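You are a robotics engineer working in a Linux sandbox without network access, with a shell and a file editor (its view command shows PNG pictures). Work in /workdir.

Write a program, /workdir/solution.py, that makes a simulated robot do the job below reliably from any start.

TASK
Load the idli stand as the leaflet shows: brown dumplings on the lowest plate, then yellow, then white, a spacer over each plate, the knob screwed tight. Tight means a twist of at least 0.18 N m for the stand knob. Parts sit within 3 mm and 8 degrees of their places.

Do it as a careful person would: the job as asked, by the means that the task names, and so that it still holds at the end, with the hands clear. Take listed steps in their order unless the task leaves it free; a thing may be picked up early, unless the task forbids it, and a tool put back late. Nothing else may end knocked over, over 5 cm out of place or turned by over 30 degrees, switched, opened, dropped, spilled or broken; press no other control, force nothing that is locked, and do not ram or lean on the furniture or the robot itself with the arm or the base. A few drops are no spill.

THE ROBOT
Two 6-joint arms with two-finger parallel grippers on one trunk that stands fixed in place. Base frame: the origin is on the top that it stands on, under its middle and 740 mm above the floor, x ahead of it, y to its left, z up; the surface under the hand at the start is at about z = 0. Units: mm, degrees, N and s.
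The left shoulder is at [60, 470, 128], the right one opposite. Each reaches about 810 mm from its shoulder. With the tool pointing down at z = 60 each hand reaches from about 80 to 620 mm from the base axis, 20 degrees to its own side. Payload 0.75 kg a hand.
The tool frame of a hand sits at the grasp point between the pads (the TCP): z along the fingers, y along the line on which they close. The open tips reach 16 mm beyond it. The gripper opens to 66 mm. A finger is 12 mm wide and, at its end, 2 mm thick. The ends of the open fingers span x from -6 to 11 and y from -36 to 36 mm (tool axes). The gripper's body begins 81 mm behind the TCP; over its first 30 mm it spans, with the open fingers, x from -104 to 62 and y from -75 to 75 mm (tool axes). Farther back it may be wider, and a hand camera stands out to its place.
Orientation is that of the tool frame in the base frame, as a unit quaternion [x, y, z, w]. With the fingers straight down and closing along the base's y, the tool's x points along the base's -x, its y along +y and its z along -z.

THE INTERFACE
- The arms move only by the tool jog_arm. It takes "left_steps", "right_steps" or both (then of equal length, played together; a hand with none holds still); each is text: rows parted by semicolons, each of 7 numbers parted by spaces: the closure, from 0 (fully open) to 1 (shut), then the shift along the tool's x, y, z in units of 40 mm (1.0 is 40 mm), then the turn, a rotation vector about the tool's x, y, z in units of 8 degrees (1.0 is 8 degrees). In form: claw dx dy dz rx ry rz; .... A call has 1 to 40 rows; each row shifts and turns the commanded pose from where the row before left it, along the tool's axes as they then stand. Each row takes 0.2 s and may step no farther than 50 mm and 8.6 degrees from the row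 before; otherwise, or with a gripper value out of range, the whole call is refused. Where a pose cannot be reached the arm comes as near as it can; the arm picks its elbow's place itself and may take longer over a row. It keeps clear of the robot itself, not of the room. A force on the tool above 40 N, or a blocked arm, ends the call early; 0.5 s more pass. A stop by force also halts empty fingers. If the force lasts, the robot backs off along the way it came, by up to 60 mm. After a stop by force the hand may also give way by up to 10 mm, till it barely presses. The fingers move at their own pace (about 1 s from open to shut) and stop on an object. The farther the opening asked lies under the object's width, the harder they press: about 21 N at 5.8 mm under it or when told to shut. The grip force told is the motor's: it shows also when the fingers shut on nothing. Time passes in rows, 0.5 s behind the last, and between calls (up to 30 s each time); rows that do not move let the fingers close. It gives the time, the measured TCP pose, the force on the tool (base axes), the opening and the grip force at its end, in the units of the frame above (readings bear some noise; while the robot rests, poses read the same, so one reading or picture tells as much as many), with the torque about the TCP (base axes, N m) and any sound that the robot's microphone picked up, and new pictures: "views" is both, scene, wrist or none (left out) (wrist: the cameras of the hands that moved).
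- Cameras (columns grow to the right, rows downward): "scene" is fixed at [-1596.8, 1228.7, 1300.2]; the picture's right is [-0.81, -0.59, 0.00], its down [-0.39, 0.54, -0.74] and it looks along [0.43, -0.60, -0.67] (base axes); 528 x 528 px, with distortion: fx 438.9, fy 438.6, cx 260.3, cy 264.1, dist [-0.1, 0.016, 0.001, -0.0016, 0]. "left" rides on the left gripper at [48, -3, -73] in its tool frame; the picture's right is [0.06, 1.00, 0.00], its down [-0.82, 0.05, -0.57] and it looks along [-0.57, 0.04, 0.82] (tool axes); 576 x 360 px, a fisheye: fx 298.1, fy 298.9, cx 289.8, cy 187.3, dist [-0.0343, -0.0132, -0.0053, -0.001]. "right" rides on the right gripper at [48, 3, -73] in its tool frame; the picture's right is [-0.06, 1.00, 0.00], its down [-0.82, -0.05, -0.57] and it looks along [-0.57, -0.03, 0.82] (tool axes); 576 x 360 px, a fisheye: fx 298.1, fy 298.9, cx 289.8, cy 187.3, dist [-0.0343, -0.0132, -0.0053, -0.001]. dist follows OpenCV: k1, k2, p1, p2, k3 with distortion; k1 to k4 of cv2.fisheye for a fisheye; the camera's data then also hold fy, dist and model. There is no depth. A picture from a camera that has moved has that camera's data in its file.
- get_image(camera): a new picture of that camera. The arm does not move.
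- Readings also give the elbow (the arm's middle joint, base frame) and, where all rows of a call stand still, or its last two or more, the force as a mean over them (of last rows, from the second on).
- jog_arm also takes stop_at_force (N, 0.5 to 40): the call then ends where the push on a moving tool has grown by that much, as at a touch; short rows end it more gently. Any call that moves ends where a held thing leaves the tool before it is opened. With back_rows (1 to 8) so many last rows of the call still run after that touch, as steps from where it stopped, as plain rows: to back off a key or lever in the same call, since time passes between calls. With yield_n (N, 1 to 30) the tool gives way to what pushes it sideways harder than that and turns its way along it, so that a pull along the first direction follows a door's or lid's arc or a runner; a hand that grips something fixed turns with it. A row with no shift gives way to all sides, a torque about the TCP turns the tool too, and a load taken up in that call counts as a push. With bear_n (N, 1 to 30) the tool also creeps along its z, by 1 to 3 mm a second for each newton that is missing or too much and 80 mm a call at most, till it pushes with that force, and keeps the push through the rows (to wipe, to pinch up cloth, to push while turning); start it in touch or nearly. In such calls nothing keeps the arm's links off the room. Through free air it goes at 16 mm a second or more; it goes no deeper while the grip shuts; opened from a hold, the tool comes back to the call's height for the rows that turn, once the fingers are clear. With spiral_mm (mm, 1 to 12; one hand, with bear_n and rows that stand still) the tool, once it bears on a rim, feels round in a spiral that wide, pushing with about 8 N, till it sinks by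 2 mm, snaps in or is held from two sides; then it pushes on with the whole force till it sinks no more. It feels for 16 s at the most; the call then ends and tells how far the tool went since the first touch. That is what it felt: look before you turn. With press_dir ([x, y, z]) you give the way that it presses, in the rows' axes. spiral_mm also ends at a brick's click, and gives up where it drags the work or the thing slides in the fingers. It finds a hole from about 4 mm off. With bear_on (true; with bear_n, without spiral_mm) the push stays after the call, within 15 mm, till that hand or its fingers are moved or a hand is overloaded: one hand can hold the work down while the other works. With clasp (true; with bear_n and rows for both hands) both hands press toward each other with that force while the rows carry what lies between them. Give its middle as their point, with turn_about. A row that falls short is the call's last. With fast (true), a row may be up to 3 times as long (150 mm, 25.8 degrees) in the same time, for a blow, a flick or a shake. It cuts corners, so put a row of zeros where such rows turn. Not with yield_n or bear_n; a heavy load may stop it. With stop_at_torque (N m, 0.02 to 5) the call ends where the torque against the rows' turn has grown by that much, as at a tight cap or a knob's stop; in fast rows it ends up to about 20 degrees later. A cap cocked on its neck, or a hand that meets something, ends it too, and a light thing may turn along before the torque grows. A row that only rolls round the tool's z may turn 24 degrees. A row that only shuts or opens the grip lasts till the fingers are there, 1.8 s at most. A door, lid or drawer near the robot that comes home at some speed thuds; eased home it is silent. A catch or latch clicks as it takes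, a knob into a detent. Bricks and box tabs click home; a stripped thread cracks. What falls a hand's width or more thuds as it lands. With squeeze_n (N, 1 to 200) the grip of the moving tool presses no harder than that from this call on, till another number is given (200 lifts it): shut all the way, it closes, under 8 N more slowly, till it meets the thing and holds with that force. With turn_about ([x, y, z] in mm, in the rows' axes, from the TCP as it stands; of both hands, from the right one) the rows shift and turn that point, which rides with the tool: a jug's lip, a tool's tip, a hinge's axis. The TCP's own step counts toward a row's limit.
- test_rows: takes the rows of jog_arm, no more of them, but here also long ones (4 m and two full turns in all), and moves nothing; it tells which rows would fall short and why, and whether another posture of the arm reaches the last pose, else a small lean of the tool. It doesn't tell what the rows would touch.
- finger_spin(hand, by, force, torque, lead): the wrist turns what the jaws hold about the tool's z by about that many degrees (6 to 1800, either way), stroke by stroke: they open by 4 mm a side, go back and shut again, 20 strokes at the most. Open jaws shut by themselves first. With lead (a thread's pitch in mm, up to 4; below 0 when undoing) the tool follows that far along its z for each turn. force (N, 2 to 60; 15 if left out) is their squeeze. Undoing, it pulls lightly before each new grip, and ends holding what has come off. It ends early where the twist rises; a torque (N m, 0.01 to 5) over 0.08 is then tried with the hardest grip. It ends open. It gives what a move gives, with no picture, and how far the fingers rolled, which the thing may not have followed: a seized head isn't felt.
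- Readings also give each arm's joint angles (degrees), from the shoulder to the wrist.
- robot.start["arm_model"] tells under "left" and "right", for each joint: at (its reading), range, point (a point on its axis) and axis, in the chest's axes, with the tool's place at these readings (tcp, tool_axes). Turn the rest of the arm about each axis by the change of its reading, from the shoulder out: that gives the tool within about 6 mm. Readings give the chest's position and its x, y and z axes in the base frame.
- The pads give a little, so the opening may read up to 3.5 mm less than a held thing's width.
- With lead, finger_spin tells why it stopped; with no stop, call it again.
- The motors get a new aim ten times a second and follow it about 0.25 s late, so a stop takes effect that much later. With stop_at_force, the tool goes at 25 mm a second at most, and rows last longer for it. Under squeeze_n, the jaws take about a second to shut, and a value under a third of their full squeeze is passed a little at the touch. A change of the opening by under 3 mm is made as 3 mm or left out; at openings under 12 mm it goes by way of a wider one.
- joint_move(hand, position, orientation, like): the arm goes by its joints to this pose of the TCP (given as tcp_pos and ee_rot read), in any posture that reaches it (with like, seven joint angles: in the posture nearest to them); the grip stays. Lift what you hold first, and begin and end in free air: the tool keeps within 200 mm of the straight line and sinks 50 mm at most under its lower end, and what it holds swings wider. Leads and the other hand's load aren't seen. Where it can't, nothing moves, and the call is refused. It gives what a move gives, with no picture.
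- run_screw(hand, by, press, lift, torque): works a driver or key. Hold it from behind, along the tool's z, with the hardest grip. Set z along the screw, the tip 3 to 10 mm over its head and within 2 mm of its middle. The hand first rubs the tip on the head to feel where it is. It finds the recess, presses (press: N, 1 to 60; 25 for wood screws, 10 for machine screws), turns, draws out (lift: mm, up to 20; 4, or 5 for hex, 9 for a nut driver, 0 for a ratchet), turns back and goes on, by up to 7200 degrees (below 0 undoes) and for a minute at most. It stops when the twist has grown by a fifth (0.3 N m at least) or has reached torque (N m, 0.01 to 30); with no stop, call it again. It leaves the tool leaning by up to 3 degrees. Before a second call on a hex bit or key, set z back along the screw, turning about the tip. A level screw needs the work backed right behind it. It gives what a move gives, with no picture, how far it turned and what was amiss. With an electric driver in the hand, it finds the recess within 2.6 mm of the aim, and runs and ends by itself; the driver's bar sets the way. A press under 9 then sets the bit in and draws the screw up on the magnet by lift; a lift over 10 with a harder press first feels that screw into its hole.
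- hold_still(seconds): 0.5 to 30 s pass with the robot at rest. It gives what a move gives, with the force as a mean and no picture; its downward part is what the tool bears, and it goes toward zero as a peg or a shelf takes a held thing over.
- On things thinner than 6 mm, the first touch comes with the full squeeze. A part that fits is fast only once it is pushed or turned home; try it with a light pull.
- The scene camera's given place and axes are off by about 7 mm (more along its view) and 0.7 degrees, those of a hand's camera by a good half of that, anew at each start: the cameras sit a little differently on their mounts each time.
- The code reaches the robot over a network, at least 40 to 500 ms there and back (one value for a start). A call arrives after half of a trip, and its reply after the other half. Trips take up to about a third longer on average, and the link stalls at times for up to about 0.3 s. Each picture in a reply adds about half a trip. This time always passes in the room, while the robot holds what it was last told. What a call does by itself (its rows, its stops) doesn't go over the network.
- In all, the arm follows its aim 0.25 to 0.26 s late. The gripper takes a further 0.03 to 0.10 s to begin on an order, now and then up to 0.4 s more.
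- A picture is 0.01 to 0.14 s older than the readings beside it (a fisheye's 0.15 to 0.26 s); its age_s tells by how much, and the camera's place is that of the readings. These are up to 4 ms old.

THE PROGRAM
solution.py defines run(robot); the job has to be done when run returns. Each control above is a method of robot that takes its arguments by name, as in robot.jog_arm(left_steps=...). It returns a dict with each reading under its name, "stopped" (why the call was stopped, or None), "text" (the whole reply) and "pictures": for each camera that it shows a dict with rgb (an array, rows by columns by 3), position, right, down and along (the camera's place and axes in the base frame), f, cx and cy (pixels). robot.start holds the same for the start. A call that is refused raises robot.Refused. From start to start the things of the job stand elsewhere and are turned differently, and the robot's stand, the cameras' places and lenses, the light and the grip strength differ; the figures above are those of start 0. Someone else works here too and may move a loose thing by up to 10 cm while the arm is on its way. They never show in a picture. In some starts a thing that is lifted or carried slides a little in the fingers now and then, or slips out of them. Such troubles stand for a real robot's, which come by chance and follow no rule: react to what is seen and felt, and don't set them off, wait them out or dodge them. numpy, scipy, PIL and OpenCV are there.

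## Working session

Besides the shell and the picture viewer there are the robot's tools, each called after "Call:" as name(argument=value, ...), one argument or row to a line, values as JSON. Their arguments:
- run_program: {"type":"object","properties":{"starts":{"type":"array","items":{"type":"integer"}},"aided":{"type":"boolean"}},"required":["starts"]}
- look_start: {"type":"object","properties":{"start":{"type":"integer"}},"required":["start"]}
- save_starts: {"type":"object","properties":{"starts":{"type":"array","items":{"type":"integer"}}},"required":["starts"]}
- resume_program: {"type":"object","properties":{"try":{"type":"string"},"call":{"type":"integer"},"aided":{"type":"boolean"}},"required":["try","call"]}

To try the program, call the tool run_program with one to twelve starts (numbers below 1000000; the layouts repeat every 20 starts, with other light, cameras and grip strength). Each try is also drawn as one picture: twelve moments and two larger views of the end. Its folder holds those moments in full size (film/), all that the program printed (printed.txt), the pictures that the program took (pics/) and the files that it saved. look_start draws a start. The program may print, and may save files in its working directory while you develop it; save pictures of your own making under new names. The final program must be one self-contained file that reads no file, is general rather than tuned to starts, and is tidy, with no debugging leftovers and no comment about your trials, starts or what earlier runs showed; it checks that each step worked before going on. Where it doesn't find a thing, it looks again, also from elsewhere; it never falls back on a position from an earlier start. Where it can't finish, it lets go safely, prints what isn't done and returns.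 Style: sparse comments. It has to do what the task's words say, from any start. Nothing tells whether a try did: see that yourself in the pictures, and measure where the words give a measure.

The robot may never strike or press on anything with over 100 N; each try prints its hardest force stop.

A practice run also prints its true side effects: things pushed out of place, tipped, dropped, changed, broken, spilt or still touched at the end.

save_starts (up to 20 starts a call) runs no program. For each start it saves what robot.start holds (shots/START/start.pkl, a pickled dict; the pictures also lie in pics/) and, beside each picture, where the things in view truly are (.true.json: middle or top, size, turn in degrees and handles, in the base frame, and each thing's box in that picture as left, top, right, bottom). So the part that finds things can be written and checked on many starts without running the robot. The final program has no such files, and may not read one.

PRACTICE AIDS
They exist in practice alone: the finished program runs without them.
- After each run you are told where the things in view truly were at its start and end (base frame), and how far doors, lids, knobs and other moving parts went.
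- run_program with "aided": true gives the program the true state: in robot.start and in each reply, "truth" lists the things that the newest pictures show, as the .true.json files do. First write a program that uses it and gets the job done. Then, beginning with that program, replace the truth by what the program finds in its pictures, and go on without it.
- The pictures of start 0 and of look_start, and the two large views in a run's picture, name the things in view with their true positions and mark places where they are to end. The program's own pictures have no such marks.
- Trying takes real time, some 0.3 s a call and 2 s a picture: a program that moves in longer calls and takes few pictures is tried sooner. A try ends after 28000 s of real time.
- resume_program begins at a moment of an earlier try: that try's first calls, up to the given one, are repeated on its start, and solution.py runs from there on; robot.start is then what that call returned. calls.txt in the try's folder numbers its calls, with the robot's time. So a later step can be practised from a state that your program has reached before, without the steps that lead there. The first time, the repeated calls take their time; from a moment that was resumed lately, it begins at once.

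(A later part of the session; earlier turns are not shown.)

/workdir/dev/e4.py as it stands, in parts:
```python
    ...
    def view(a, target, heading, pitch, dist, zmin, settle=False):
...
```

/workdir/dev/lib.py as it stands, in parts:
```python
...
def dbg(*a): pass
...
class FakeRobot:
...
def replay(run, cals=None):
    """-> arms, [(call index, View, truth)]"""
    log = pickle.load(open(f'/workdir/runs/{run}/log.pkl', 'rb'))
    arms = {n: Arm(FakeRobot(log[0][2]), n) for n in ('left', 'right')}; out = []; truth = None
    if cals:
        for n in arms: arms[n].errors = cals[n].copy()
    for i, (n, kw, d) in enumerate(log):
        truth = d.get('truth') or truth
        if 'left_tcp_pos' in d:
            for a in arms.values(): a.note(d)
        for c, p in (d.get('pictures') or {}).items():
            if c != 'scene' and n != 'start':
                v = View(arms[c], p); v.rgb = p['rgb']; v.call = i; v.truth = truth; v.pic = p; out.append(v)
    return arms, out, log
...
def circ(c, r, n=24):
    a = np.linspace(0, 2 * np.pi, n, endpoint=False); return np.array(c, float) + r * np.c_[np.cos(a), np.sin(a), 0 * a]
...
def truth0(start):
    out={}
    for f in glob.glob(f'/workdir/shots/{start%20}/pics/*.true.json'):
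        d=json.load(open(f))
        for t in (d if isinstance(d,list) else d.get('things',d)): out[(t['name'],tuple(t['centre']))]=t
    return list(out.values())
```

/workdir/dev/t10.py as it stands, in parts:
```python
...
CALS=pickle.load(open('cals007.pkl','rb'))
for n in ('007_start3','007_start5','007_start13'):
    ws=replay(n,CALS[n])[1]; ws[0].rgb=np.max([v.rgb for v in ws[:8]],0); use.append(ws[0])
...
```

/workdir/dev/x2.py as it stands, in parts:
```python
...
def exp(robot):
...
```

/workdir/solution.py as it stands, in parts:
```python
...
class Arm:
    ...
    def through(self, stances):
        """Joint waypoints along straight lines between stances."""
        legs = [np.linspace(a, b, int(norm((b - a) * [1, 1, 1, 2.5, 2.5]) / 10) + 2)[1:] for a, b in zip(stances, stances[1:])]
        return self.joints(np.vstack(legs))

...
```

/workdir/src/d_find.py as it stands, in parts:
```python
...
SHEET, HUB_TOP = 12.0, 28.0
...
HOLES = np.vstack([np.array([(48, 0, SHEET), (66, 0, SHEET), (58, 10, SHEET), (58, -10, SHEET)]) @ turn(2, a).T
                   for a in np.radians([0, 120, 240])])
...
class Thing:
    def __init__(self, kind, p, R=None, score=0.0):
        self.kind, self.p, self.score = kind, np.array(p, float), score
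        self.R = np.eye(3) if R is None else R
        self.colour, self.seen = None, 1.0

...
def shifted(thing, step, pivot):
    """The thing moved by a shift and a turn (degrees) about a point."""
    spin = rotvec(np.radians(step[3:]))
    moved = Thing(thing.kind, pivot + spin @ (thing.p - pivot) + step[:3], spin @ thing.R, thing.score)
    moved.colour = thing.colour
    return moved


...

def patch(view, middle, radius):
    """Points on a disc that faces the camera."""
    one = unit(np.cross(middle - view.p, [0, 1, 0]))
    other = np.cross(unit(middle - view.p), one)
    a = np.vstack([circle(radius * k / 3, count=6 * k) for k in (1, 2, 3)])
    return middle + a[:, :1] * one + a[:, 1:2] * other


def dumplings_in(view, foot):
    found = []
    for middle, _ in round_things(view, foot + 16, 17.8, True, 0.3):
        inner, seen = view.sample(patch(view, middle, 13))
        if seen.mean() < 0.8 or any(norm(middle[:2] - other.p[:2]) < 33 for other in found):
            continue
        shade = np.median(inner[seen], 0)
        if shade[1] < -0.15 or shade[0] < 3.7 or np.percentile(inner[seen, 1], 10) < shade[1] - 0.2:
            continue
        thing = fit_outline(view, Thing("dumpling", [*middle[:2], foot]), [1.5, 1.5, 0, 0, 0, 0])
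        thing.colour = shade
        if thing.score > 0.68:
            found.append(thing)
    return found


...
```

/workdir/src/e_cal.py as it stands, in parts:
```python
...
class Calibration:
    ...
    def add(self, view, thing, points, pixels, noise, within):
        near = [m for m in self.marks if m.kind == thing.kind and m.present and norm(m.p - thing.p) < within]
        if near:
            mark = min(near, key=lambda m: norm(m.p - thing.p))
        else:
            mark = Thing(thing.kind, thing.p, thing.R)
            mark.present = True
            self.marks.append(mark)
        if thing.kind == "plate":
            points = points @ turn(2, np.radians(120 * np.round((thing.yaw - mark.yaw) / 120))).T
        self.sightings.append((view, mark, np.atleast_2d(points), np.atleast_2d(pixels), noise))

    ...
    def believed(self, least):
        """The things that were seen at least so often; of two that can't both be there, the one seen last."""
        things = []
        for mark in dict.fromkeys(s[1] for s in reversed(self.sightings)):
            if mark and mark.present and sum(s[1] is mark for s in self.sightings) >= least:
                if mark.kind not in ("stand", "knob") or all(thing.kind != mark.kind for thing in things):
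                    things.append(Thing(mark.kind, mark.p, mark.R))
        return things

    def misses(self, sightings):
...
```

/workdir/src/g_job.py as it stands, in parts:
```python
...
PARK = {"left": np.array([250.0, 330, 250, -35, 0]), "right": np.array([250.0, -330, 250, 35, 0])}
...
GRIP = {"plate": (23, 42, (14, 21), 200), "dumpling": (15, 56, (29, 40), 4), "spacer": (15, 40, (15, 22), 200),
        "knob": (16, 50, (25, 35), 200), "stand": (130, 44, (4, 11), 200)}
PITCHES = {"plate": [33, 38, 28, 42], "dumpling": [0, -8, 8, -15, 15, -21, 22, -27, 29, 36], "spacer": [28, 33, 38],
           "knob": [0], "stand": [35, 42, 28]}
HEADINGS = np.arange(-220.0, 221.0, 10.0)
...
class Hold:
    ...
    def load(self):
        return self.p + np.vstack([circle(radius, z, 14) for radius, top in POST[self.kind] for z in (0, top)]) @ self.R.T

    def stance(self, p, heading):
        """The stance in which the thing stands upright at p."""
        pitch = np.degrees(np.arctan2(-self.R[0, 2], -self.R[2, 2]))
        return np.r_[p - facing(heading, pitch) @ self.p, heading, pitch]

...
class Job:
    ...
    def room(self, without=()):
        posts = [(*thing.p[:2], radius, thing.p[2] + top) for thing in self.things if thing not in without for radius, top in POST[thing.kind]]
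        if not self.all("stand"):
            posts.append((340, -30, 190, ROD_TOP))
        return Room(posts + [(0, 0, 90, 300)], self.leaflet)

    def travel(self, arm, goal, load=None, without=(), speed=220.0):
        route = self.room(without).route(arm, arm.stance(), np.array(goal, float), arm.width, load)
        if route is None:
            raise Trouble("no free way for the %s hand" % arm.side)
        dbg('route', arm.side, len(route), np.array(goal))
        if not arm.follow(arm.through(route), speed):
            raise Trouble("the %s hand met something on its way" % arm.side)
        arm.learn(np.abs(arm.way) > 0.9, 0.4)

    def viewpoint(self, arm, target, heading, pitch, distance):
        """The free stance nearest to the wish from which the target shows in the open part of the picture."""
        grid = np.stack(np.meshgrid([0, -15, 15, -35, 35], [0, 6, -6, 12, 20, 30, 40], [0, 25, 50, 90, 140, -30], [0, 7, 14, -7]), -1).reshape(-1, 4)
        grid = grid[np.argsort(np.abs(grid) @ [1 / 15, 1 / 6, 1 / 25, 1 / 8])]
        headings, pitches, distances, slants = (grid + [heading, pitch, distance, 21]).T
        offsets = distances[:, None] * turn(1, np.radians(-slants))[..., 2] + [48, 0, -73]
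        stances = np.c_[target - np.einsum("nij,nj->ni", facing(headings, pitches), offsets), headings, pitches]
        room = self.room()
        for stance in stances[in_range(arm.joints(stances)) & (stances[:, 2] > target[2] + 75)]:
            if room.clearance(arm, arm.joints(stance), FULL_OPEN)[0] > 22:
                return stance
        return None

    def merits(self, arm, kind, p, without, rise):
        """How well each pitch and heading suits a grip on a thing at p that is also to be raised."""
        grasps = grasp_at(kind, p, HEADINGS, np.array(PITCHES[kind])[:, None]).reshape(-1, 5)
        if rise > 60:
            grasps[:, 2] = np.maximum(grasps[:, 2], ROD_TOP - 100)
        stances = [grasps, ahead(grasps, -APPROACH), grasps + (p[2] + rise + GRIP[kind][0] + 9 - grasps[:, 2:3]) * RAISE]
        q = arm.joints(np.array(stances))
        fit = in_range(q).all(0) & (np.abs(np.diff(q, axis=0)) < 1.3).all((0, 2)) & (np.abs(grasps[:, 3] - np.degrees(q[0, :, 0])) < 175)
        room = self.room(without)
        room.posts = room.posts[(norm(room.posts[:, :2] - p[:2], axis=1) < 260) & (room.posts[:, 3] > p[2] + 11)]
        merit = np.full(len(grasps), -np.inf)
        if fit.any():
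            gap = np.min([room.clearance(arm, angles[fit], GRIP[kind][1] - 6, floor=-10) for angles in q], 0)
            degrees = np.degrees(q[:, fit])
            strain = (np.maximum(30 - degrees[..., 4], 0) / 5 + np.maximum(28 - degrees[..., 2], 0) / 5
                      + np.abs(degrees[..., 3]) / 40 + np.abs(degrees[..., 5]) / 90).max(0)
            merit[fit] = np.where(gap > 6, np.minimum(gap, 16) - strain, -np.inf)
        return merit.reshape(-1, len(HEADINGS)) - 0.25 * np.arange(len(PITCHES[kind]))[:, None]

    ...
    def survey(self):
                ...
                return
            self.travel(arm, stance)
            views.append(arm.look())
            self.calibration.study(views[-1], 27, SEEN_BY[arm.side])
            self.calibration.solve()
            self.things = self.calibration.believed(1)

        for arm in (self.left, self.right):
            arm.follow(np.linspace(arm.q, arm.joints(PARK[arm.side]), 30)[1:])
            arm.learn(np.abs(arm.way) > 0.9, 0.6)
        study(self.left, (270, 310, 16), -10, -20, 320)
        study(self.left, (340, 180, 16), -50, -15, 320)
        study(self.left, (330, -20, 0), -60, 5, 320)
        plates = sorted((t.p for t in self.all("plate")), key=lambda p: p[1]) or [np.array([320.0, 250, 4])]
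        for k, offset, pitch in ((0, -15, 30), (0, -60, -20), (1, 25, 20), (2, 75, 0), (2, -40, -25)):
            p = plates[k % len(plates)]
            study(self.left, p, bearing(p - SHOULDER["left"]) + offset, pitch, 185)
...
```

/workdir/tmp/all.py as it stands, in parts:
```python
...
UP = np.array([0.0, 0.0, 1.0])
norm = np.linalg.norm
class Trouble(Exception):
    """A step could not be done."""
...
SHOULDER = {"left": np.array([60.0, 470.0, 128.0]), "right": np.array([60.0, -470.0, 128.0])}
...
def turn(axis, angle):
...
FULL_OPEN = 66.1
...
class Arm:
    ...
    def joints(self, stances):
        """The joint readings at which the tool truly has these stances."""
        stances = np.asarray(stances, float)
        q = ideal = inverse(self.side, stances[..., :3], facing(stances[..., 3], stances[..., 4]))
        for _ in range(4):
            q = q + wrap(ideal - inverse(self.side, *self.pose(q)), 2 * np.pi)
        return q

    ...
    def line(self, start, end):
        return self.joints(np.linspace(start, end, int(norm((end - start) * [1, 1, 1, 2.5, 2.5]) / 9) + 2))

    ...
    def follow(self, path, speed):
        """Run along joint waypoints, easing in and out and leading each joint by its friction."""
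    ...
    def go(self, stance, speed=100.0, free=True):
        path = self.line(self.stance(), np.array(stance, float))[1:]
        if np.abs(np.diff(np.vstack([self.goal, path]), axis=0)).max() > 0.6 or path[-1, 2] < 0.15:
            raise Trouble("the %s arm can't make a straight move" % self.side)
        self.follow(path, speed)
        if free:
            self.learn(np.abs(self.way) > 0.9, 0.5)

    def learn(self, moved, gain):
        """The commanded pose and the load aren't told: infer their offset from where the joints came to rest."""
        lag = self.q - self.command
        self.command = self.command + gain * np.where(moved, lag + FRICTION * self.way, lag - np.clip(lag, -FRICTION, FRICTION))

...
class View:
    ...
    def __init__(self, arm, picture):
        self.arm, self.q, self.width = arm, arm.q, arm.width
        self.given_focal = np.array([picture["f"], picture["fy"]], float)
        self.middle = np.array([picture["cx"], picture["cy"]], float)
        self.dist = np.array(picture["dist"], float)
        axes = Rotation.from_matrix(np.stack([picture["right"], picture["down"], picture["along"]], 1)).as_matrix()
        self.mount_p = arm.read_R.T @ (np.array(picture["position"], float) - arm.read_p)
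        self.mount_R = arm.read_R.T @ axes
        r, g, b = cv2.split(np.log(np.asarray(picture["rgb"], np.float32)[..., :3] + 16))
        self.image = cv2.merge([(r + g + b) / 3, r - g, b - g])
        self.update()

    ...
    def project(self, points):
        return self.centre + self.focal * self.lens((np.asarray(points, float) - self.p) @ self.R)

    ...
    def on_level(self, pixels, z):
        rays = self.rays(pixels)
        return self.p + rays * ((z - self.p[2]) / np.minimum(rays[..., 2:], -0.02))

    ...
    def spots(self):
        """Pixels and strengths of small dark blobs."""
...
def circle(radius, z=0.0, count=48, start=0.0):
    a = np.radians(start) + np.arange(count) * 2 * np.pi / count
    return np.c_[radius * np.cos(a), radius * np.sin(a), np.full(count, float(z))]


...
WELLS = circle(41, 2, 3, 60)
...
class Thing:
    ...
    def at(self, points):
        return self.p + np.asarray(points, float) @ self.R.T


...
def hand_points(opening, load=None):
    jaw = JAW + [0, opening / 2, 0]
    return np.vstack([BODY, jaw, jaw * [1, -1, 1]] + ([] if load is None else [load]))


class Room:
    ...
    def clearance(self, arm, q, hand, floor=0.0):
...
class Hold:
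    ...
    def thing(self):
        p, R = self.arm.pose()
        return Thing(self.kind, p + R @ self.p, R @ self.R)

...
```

View /workdir/tmp/m.png

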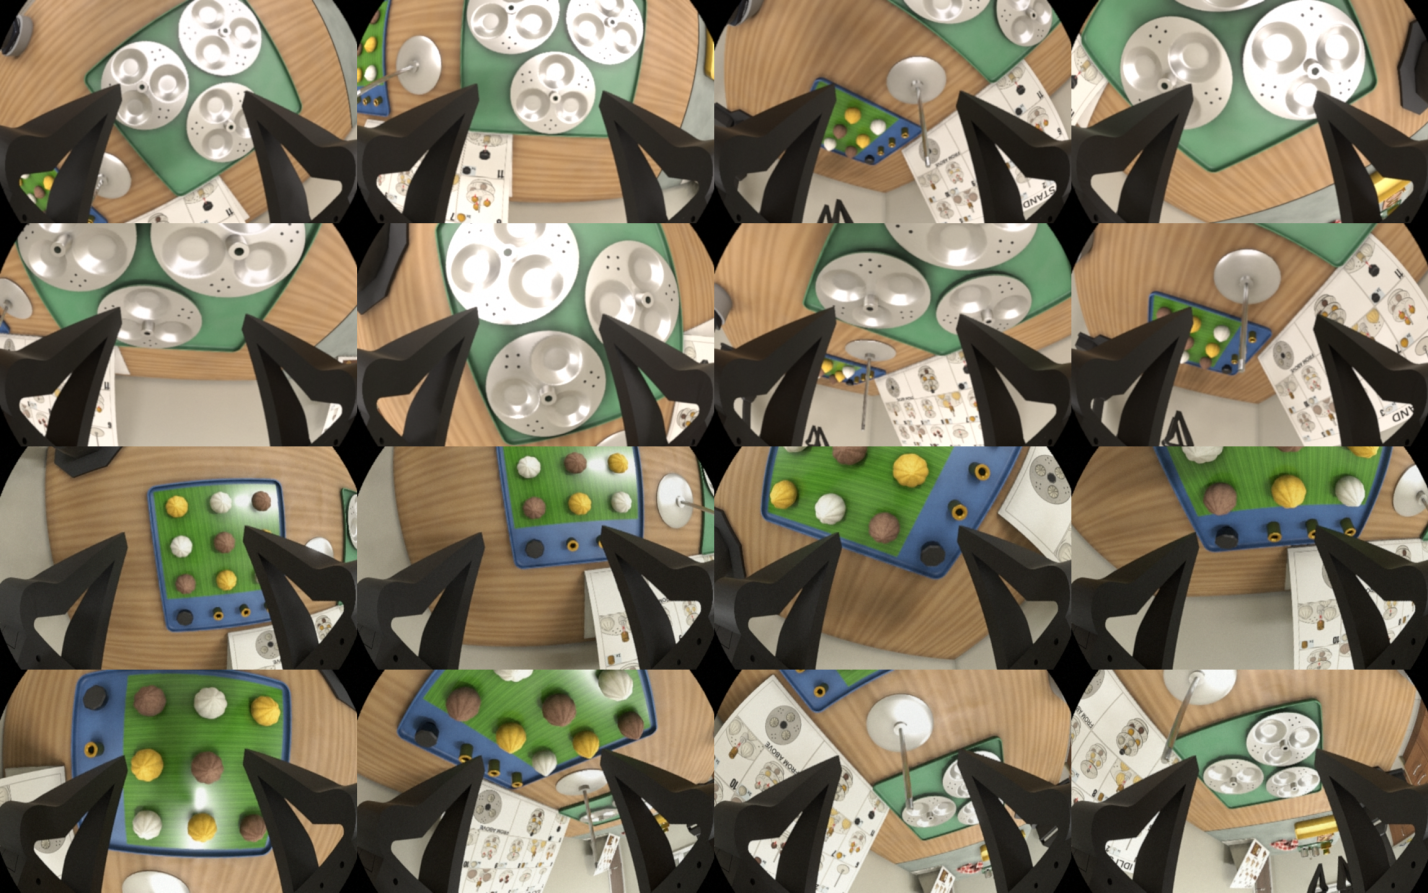

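```bash
cd /workdir && python3 - <<'E'
s=open('src/g_job.py').read()
s=s.replace('''    def travel(self, arm, goal, load=None, without=(), speed=220.0):
        route = self.room(without).route(arm, arm.stance(), np.array(goal, float), arm.width, load)
        if route is None:
            raise Trouble("no free way for the %s hand" % arm.side)
        dbg('route', arm.side, len(route), np.array(goal))
        if not arm.follow(arm.through(route), speed):
            raise Trouble("the %s hand met something on its way" % arm.side)
        arm.learn(np.abs(arm.way) > 0.9, 0.4)
''','''    def travel(self, arm, goal, without=()):
        room, hand = self.room(without), hand_points(arm.width, arm.hold.load if arm.hold else None)
        route = room.route(arm, arm.stance(), np.array(goal, float), hand)
        if route is None:
            raise Trouble("no free way for the %s hand" % arm.side)
        dbg('route', arm.side, len(route), np.array(goal))
        for start, end in zip(route, route[1:]):
            gap = room.clearance(arm, arm.line(start, end), hand).min()
            arm.go(end, np.clip(8 * gap, 90, 150 if arm.hold else 200))
''')
s=s.replace("room.clearance(arm, arm.joints(stance), FULL_OPEN)[0]","room.clearance(arm, arm.joints(stance), hand_points(FULL_OPEN))[0]")
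s=s.replace("room.clearance(arm, angles[fit], GRIP[kind][1] - 6, floor=-10)","room.clearance(arm, angles[fit], hand_points(GRIP[kind][1] - 6), floor=-10)")
s=s.replace("arm.follow(np.linspace(arm.q, arm.joints(PARK[arm.side]), 30)[1:])","arm.follow(np.linspace(arm.q, arm.joints(PARK[arm.side]), 30)[1:], 200)")
open('src/g_job.py','w').write(s)
E
cat > dev/t16.py <<'E'
from lib import *
import time
start=pickle.load(open('/workdir/shots/0/start.pkl','rb'))
J=Job(FakeRobot(start)); R=J.right; L=J.left
def best(arm,kind,p,wo,rise):
    m=J.merits(arm,kind,np.array(p,float),wo,rise); k,i=np.unravel_index(m.argmax(),m.shape); return '%5.1f(%4d,%3d)'%(m[k,i],HEADINGS[i],PITCHES[kind][k])
for sx,sy in [(230,-90),(280,-90),(330,-90),(200,-30),(250,-30),(300,-30),(200,10),(250,10),(180,40)]:
    st=Thing('stand',[sx,sy,0]); row=[]; t0=time.time()
    for lev in range(3):
        pl=Thing('plate',[sx,sy,20+50*lev],turn(2,np.radians(60*lev))); J.things=[st,pl]
        wells=sorted(pl.at(WELLS),key=lambda p:-norm(p-SHOULDER['right']))
        for w in wells:
            row.append(best(R,'dumpling',w,[],35)); J.things.append(Thing('dumpling',w))
    row.append('K'+best(R,'knob',[sx,sy,175],[st],20)); J.things=[st]
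    row.append('P'+best(L,'plate',[sx,sy,20],[st],178))
    print(sx,sy,'D %d/%d'%(norm((st.p-SHOULDER['right'])[:2]),norm((st.p-SHOULDER['left'])[:2])),' '.join(row),'%.1fs'%(time.time()-t0))
for s in range(20):
    T=truth0(s); st=[t['centre'] for t in T if t['name']=='idli stand']; d=np.array([t['centre'] for t in T if 'dumpl' in t['name']]); p=np.array([t['centre'] for t in T if 'plate' in t['name']])
    print(s,st,'dump x %d..%d ymax %d'%(d[:,0].min(),d[:,0].max(),d[:,1].max()),'plate ymin %d xmin %d'%(p[:,1].min(),p[:,0].min()))
E
cd dev && python3 t16.py
```

```text
230 -90 D 416/585  11.8( 100,-27)  10.4( 220,-27)  12.6( -50,-27)  13.9( -60,  8)  13.9( 180,  8)  15.4(  60,  8)  15.9(  70,  0)  15.4(  20,  0)  15.6( 100,  0) K 16.0(  70,  0) P 15.8( -70, 33) 0.4s
280 -90 D 439/601   9.7(  20, -8)  12.6( -50,-27)  10.8( 200,-27)  13.9( 180,  8)  13.9( -60,  8)  15.5(  60,  8)  16.0(  60,  0)  15.5( 100,  0)  15.5(  20,  0) K 16.0(  60,  0) P 15.9( -70, 33) 0.4s
330 -90 D 466/621   9.7(  20, -8)  12.7( -50,-27)  12.5( 170,-27)  13.9( 180,  8)  14.0( -60,  8)  15.4(  60,  8)  15.9(  60,  0)  15.4( 100,  0)  15.6(  20,  0) K 15.9(  50,  0) P 15.8( -60, 33) 0.4s
200 -30 D 461/519   9.8( 100, -8)  -inf(-220,  0)  12.5( -50,-27)  10.3(  80, -8)  14.0( 180,  8)  15.3(  60,  8)  16.0(  70,  0)  15.4(  20,  0)  15.7( 100,  0) K 16.0(  70,  0) P 15.3( -80, 33) 0.4s
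250 -30 D 479/534   9.7( 100, -8)   9.3( 130,-15)  12.5( -50,-27)  13.9( -60,  8)  14.0( 180,  8)  15.4(  60,  8)  15.4(  70,  8)  15.4(  20,  0)  15.6( 100,  0) K 16.0(  70,  0) P 15.8( -70, 33) 0.4s
300 -30 D 501/554  -inf(-220,  0)  12.6( 170,-27)  12.6( -50,-27)  13.5( -30, 15)  13.8( 180,  8)  15.5(  60,  8)  15.5(  60,  8)  15.5(  20,  0)  15.5( 100,  0) K -inf(-220,  0) P 15.8( -60, 33) 0.3s
200 10 D 500/480   8.6(  20, -8)  -inf(-220,  0)  12.4( -50,-27)   9.3( -30,  8)  14.0( 180,  8)  14.9(  80, 15)  15.5(  70,  8)  14.8(  10, -8)  15.7( 100,  0) K -inf(-220,  0) P 15.3( -70, 28) 0.3s
250 10 D 516/497  -inf(-220,  0)   9.3( 140, -8)  12.5( -50,-27)  10.7( -20, 15)  13.6( 150, 15)  15.3(  60,  8)  14.8(  70,  8)  15.4(  20,  0)  15.6( 100,  0) K -inf(-220,  0) P 15.4( -70, 28) 0.3s
180 40 D 523/446  -inf(-220,  0)  -inf(-220,  0)  12.4( -50,-27)   3.1( -70,  0)  13.7( 150, 15)   6.9( -70,-21)  13.8(  50, 22)  12.7( -10,-15)  15.7( 100,  0) K -inf(-220,  0) P 15.3( -70, 28) 0.3s
0 [[298.0, -39.0, 92.0]] dump x 210..350 ymax -196 plate ymin 163 xmin 249
1 [[352.0, -76.0, 92.0]] dump x 268..406 ymax -250 plate ymin 113 xmin 299
2 [[354.0, 32.0, 92.0]] dump x 268..406 ymax -150 plate ymin 213 xmin 299
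3 [[400.0, -3.0, 92.0]] dump x 268..406 ymax -150 plate ymin 184 xmin 299
4 [[318.0, -15.0, 92.0]] dump x 212..354 ymax -154 plate ymin 213 xmin 249
5 [[327.0, -14.0, 92.0]] dump x 260..403 ymax -161 plate ymin 213 xmin 299
6 [[309.0, 34.0, 92.0]] dump x 218..356 ymax -150 plate ymin 201 xmin 248
7 [[308.0, -72.0, 92.0]] dump x 216..355 ymax -249 plate ymin 113 xmin 249
8 [[327.0, -74.0, 92.0]] dump x 218..356 ymax -250 plate ymin 113 xmin 249
9 [[319.0, -24.0, 92.0]] dump x 218..356 ymax -200 plate ymin 163 xmin 249
10 [[327.0, 39.0, 92.0]] dump x 214..355 ymax -182 plate ymin 213 xmin 249
11 [[306.0, 42.0, 92.0]] dump x 218..356 ymax -150 plate ymin 210 xmin 247
12 [[363.0, -41.0, 92.0]] dump x 268..406 ymax -200 plate ymin 177 xmin 302
13 [[313.0, 34.0, 92.0]] dump x 209..351 ymax -134 plate ymin 229 xmin 248
14 [[385.0, -24.0, 92.0]] dump x 268..406 ymax -200 plate ymin 163 xmin 299
15 [[380.0, -63.0, 92.0]] dump x 268..406 ymax -250 plate ymin 113 xmin 299
16 [[308.0, -41.0, 92.0]] dump x 218..356 ymax -200 plate ymin 170 xmin 246
17 [[340.0, -48.0, 92.0]] dump x 218..356 ymax -200 plate ymin 175 xmin 249
18 [[281.0, -51.0, 92.0]] dump x 209..351 ymax -226 plate ymin 165 xmin 246
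19 [[333.0, -114.0, 92.0]] dump x 211..353 ymax -264 plate ymin 111 xmin 250
```

```bash
cd /workdir && python3 - <<'E'
import sys; sys.path.insert(0,'dev')
from lib import *
arms,V,log=replay('007_start3')
sc=log[0][2]['pictures']['scene']; im=sc['rgb'].copy()
def proj(P):
    R=np.stack([sc['right'],sc['down'],sc['along']],1); l=(np.array(P,float)-sc['position'])@R
    uv,_=cv2.projectPoints(l.reshape(-1,1,3),np.zeros(3),np.zeros(3),np.array([[sc['f'],0,sc['cx']],[0,sc['fy'],sc['cy']],[0,0,1]]),np.array(sc['dist'])); return uv.reshape(-1,2)
c=proj([[0,0,0]])[0].astype(int); h=60
big=cv2.resize(im[c[1]-h:c[1]+h,c[0]-h:c[0]+h],None,fx=6,fy=6,interpolation=cv2.INTER_CUBIC)
for u in proj(np.vstack([circ([0,0,0],90),[[0,0,z] for z in range(0,301,50)]])): cv2.circle(big,tuple(((u-c+h+.5)*6).astype(int)),2,(255,0,0),-1)
out=[]
for v in (V[0],V[9]):
    a=v.rgb.copy()
    for u in v.project(np.vstack([circ([0,0,0],90),circ([0,0,0],60),[[0,0,z] for z in range(0,301,50)]])): cv2.circle(a,tuple(u.astype(int)),1,(255,0,0),-1)
    out.append(a)
cv2.imwrite('tmp/m.png',np.hstack([big,np.vstack(out)])[:,:,::-1])
E
```

```text
(no output)
```

View /workdir/tmp/m.png

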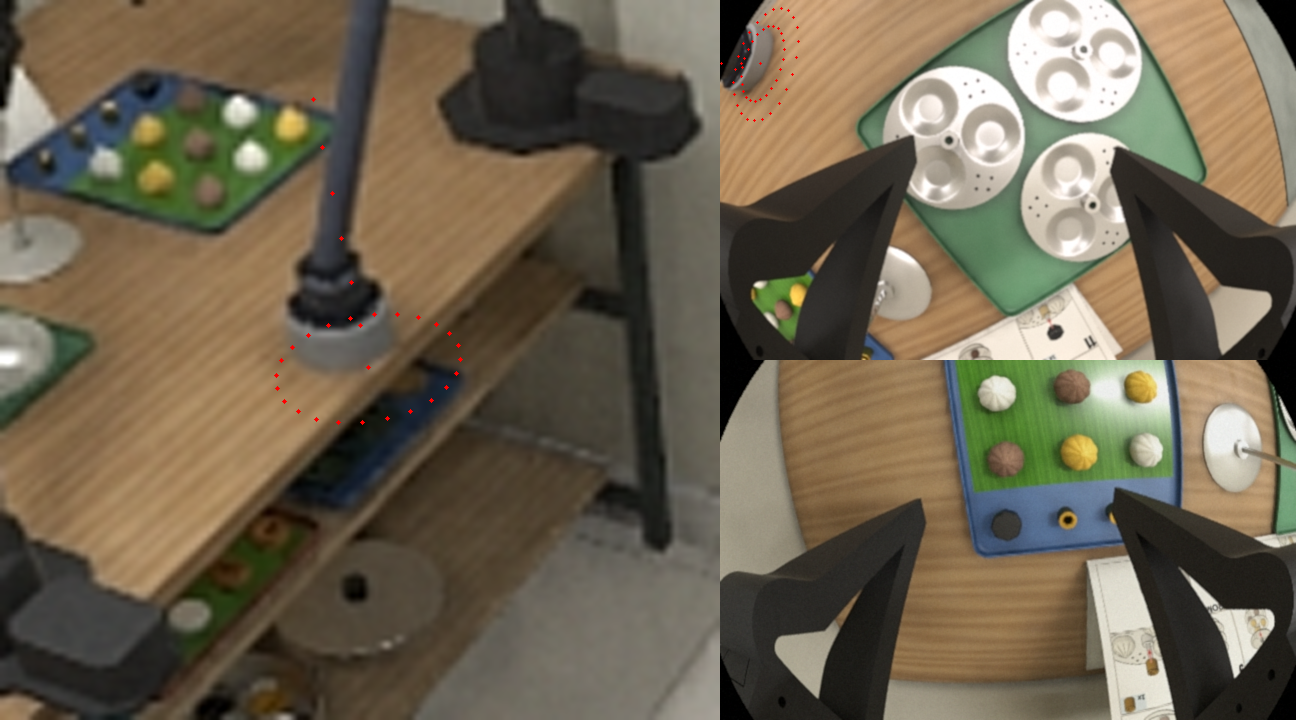

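```bash
cd /workdir && sed -i 's/return Room(posts + \[(0, 0, 90, 300)\], self.leaflet)/return Room(posts + TRUNK, self.leaflet)/; s/^PARK = /TRUNK = [(0, 0, 58, 100), (0, 0, 28, 900)]\nPARK = /' src/g_job.py && cat > dev/t16.py <<'E'
from lib import *
import time, lib
start=pickle.load(open('/workdir/shots/0/start.pkl','rb'))
J=Job(FakeRobot(start)); R=J.right; L=J.left
def best(arm,kind,p,wo,rise):
    m=J.merits(arm,kind,np.array(p,float),wo,rise); k,i=np.unravel_index(m.argmax(),m.shape); return '%5.1f(%4d,%3d)'%(m[k,i],HEADINGS[i],PITCHES[kind][k])
for sx,sy in [(230,-110),(330,-110),(230,-70),(300,-70),(200,-30),(230,-30),(260,-30),(180,-10),(200,-10),(230,-10),(180,10),(200,10)]:
    st=Thing('stand',[sx,sy,0]); row=[]; t0=time.time()
    for lev in range(2):
        pl=Thing('plate',[sx,sy,20+50*lev],turn(2,np.radians(60*lev))); J.things=[st,pl]
        wells=sorted(pl.at(WELLS),key=lambda p:-norm(p-SHOULDER['right']))
        for w in wells:
            row.append(best(R,'dumpling',w,[],35)); J.things.append(Thing('dumpling',w))
    print(sx,sy,'D %d/%d'%(norm((st.p-SHOULDER['right'])[:2]),norm((st.p-SHOULDER['left'])[:2])),' '.join(row),'%.1fs'%(time.time()-t0))
E
cd dev && python3 t16.py
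```

```text
230 -110 D 398/604  14.2(  60,-27)  12.7( 170,-27)  12.6( -50,-27)  13.9( -60,  8)  13.9( 180,  8)  15.4(  60,  8) 0.3s
330 -110 D 450/639   9.7(  20, -8)  12.7( -50,-27)  12.5( 170,-27)  13.9( 180,  8)  14.0( -60,  8)  15.4(  60,  8) 0.2s
230 -70 D 434/566  11.3(  20,-27)  12.5( 190,-27)  12.5( -50,-27)  13.9( -60,  8)  14.0( 180,  8)  15.4(  60,  8) 0.3s
300 -70 D 466/590   9.7(  20, -8)  12.6( -50,-27)  12.6( 170,-27)  13.9( 180,  8)  13.9( -60,  8)  15.5(  60,  8) 0.2s
200 -30 D 461/519   9.8( 100, -8)   9.4( 130,-15)  12.5( -50,-27)  13.8( -60,  8)  14.0( 180,  8)  15.3(  60,  8) 0.3s
230 -30 D 471/528   9.8( 100, -8)  11.4( 140,-27)  12.5( -50,-27)  13.9( -60,  8)  14.0( 180,  8)  15.3(  60,  8) 0.2s
260 -30 D 483/538   9.7( 100, -8)  12.4( 190,-27)  12.5( -50,-27)  13.9( -60,  8)  14.0( 180,  8)  15.4(  60,  8) 0.2s
180 -10 D 475/494   9.8( 100, -8)   9.4( 140, -8)  12.4( -50,-27)  13.8( -60,  8)  14.1( 180,  8)  15.2(  60,  8) 0.3s
200 -10 D 480/500   9.8( 100, -8)   9.4( 140, -8)  12.4( -50,-27)  13.8( -60,  8)  14.0( 180,  8)  15.3(  60,  8) 0.3s
230 -10 D 490/509   9.5(  20, -8)  11.3( 140,-27)  12.5( -50,-27)  13.6( -60,  8)  14.0( 180,  8)  15.3(  60,  8) 0.2s
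180 10 D 494/475   9.5(  20, -8)   9.4( 140, -8)  12.4( -50,-27)  12.2( -30, 15)  14.1( 180,  8)  15.2(  60,  8) 0.2s
200 10 D 500/480   8.6(  20, -8)   9.4( 140, -8)  12.4( -50,-27)  11.8( -30, 15)  14.0( 180,  8)  15.3(  60,  8) 0.2s
```

```bash
cd /workdir && python3 - <<'E'
s=open('src/d_find.py').read()
s=s.replace('''def patch(view, middle, radius):''','''def fit_holes(view, plate):
    """The plate turned and laid on the holes that show round its middle, at the height that their spread tells; or None."""
    flat = view.on_level(view.spots[0], plate.p[2] + SHEET)[:, :2] @ [1, 1j]
    middle, pattern = plate.p[:2] @ [1, 1j], HOLES[:, :2] @ [1, 1j]
    flat = np.r_[flat[np.abs(flat - middle) < 76], middle]
    spins = np.exp(1j * np.radians(plate.yaw + np.arange(-60, 60)))
    gaps = np.abs((middle + spins[:, None] * pattern)[..., None] - flat).min(2)
    spin = spins[np.exp(-(gaps / 2.5)**2).sum(1).argmax()]
    for limit in (4.0, 2.0, 1.3):
        gaps = np.abs((middle + spin * pattern)[:, None] - flat)
        hit = gaps.min(1) < limit
        if hit.sum() < 5:
            return None
        middle, spin = np.linalg.lstsq(np.c_[np.ones(12), pattern][hit], flat[gaps.argmin(1)[hit]], rcond=None)[0]
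    p = view.p + ([middle.real, middle.imag, plate.p[2] + SHEET] - view.p) / abs(spin)
    return Thing("plate", p - SHEET * UP, turn(2, np.angle(spin)), hit.sum())


def patch(view, middle, radius):''')
open('src/d_find.py','w').write(s)
s=open('src/e_cal.py').read()
s=s.replace('''            mark.present = True
''','''            mark.present, mark.shades = True, []
''').replace('''        if thing.kind == "plate":
            points = points @''','''        mark.shades.append(thing.shade)
        if thing.kind == "plate":
            points = points @''').replace('''                    things.append(Thing(mark.kind, mark.p, mark.R))
''','''                    things.append(Thing(mark.kind, mark.p, mark.R))
                    things[-1].shade = np.median(mark.shades, 0)
''')
open('src/e_cal.py','w').write(s)
s=open('src/d_find.py').read()
s=s.replace("self.colour, self.seen = None, 1.0","self.shade, self.seen = np.zeros(3), 1.0").replace("moved.colour = thing.colour","moved.shade = thing.shade").replace("thing.colour = shade","thing.shade = shade")
open('src/d_find.py','w').write(s)
E
cat > dev/t17.py <<'E'
from lib import *
for s in (1,3,5,7,8,13,15,18):
    arms,V,log=replay('007_start%d'%s); out={}
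    for v in V[8:14]:
        for d in dumplings_in(v,4.):
            T=min((t for t in truth0(s) if 'dumpl' in t['name']),key=lambda t:norm(np.array(t['centre'][:2])-d.p[:2]))
            out.setdefault(T['name'][:5],[]).append(d.shade)
    print(s,' | '.join('%s %s..%s'%(k,np.min(a,0),np.max(a,0)) for k,a in sorted(out.items())))
E
cd dev; python3 t17.py
```

```text
1 brown [ 4.01  0.03 -0.22]..[ 4.68  0.25 -0.06] | white [ 5.08  0.03 -0.13]..[ 5.37  0.04 -0.09] | yello [ 4.48  0.21 -0.84]..[ 4.98  0.22 -0.81]
3 brown [ 3.97 -0.1  -0.24]..[4.81 0.24 0.06] | white [ 5.26  0.01 -0.13]..[ 5.45  0.03 -0.08] | yello [ 4.92  0.17 -0.85]..[ 5.11  0.19 -0.78]
5 brown [ 4.06  0.01 -0.21]..[ 4.66  0.24 -0.03] | white [ 5.17  0.02 -0.1 ]..[ 5.36  0.03 -0.08] | yello [ 4.71  0.19 -0.83]..[ 4.95  0.21 -0.8 ]
7 brown [ 3.8   0.08 -0.32]..[ 4.85  0.35 -0.04] | white [ 5.26  0.08 -0.21]..[ 5.49  0.14 -0.17] | yello [ 4.89  0.27 -0.96]..[ 5.1   0.31 -0.91]
8 brown [ 4.55  0.22 -0.22]..[ 4.82  0.24 -0.19] | white [ 5.25  0.02 -0.12]..[ 5.47  0.03 -0.08] | yello [ 4.81  0.19 -0.85]..[ 5.08  0.2  -0.81]
13 brown [ 4.56  0.21 -0.21]..[ 4.91  0.22 -0.17] | white [ 5.28  0.   -0.11]..[ 5.57  0.02 -0.07] | yello [ 4.68  0.15 -0.85]..[ 5.23  0.2  -0.78]
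15 brown [ 4.24  0.07 -0.27]..[ 5.27  0.32 -0.06] | white [ 5.29  0.   -0.12]..[ 5.6   0.08 -0.01] | yello [ 4.84  0.01 -0.87]..[ 5.46  0.27 -0.39]
18 brown [ 4.29  0.03 -0.24]..[ 4.98  0.25 -0.06] | white [ 5.38  0.   -0.12]..[ 5.58  0.03 -0.06] | yello [ 4.97  0.15 -0.86]..[ 5.22  0.21 -0.8 ]
```

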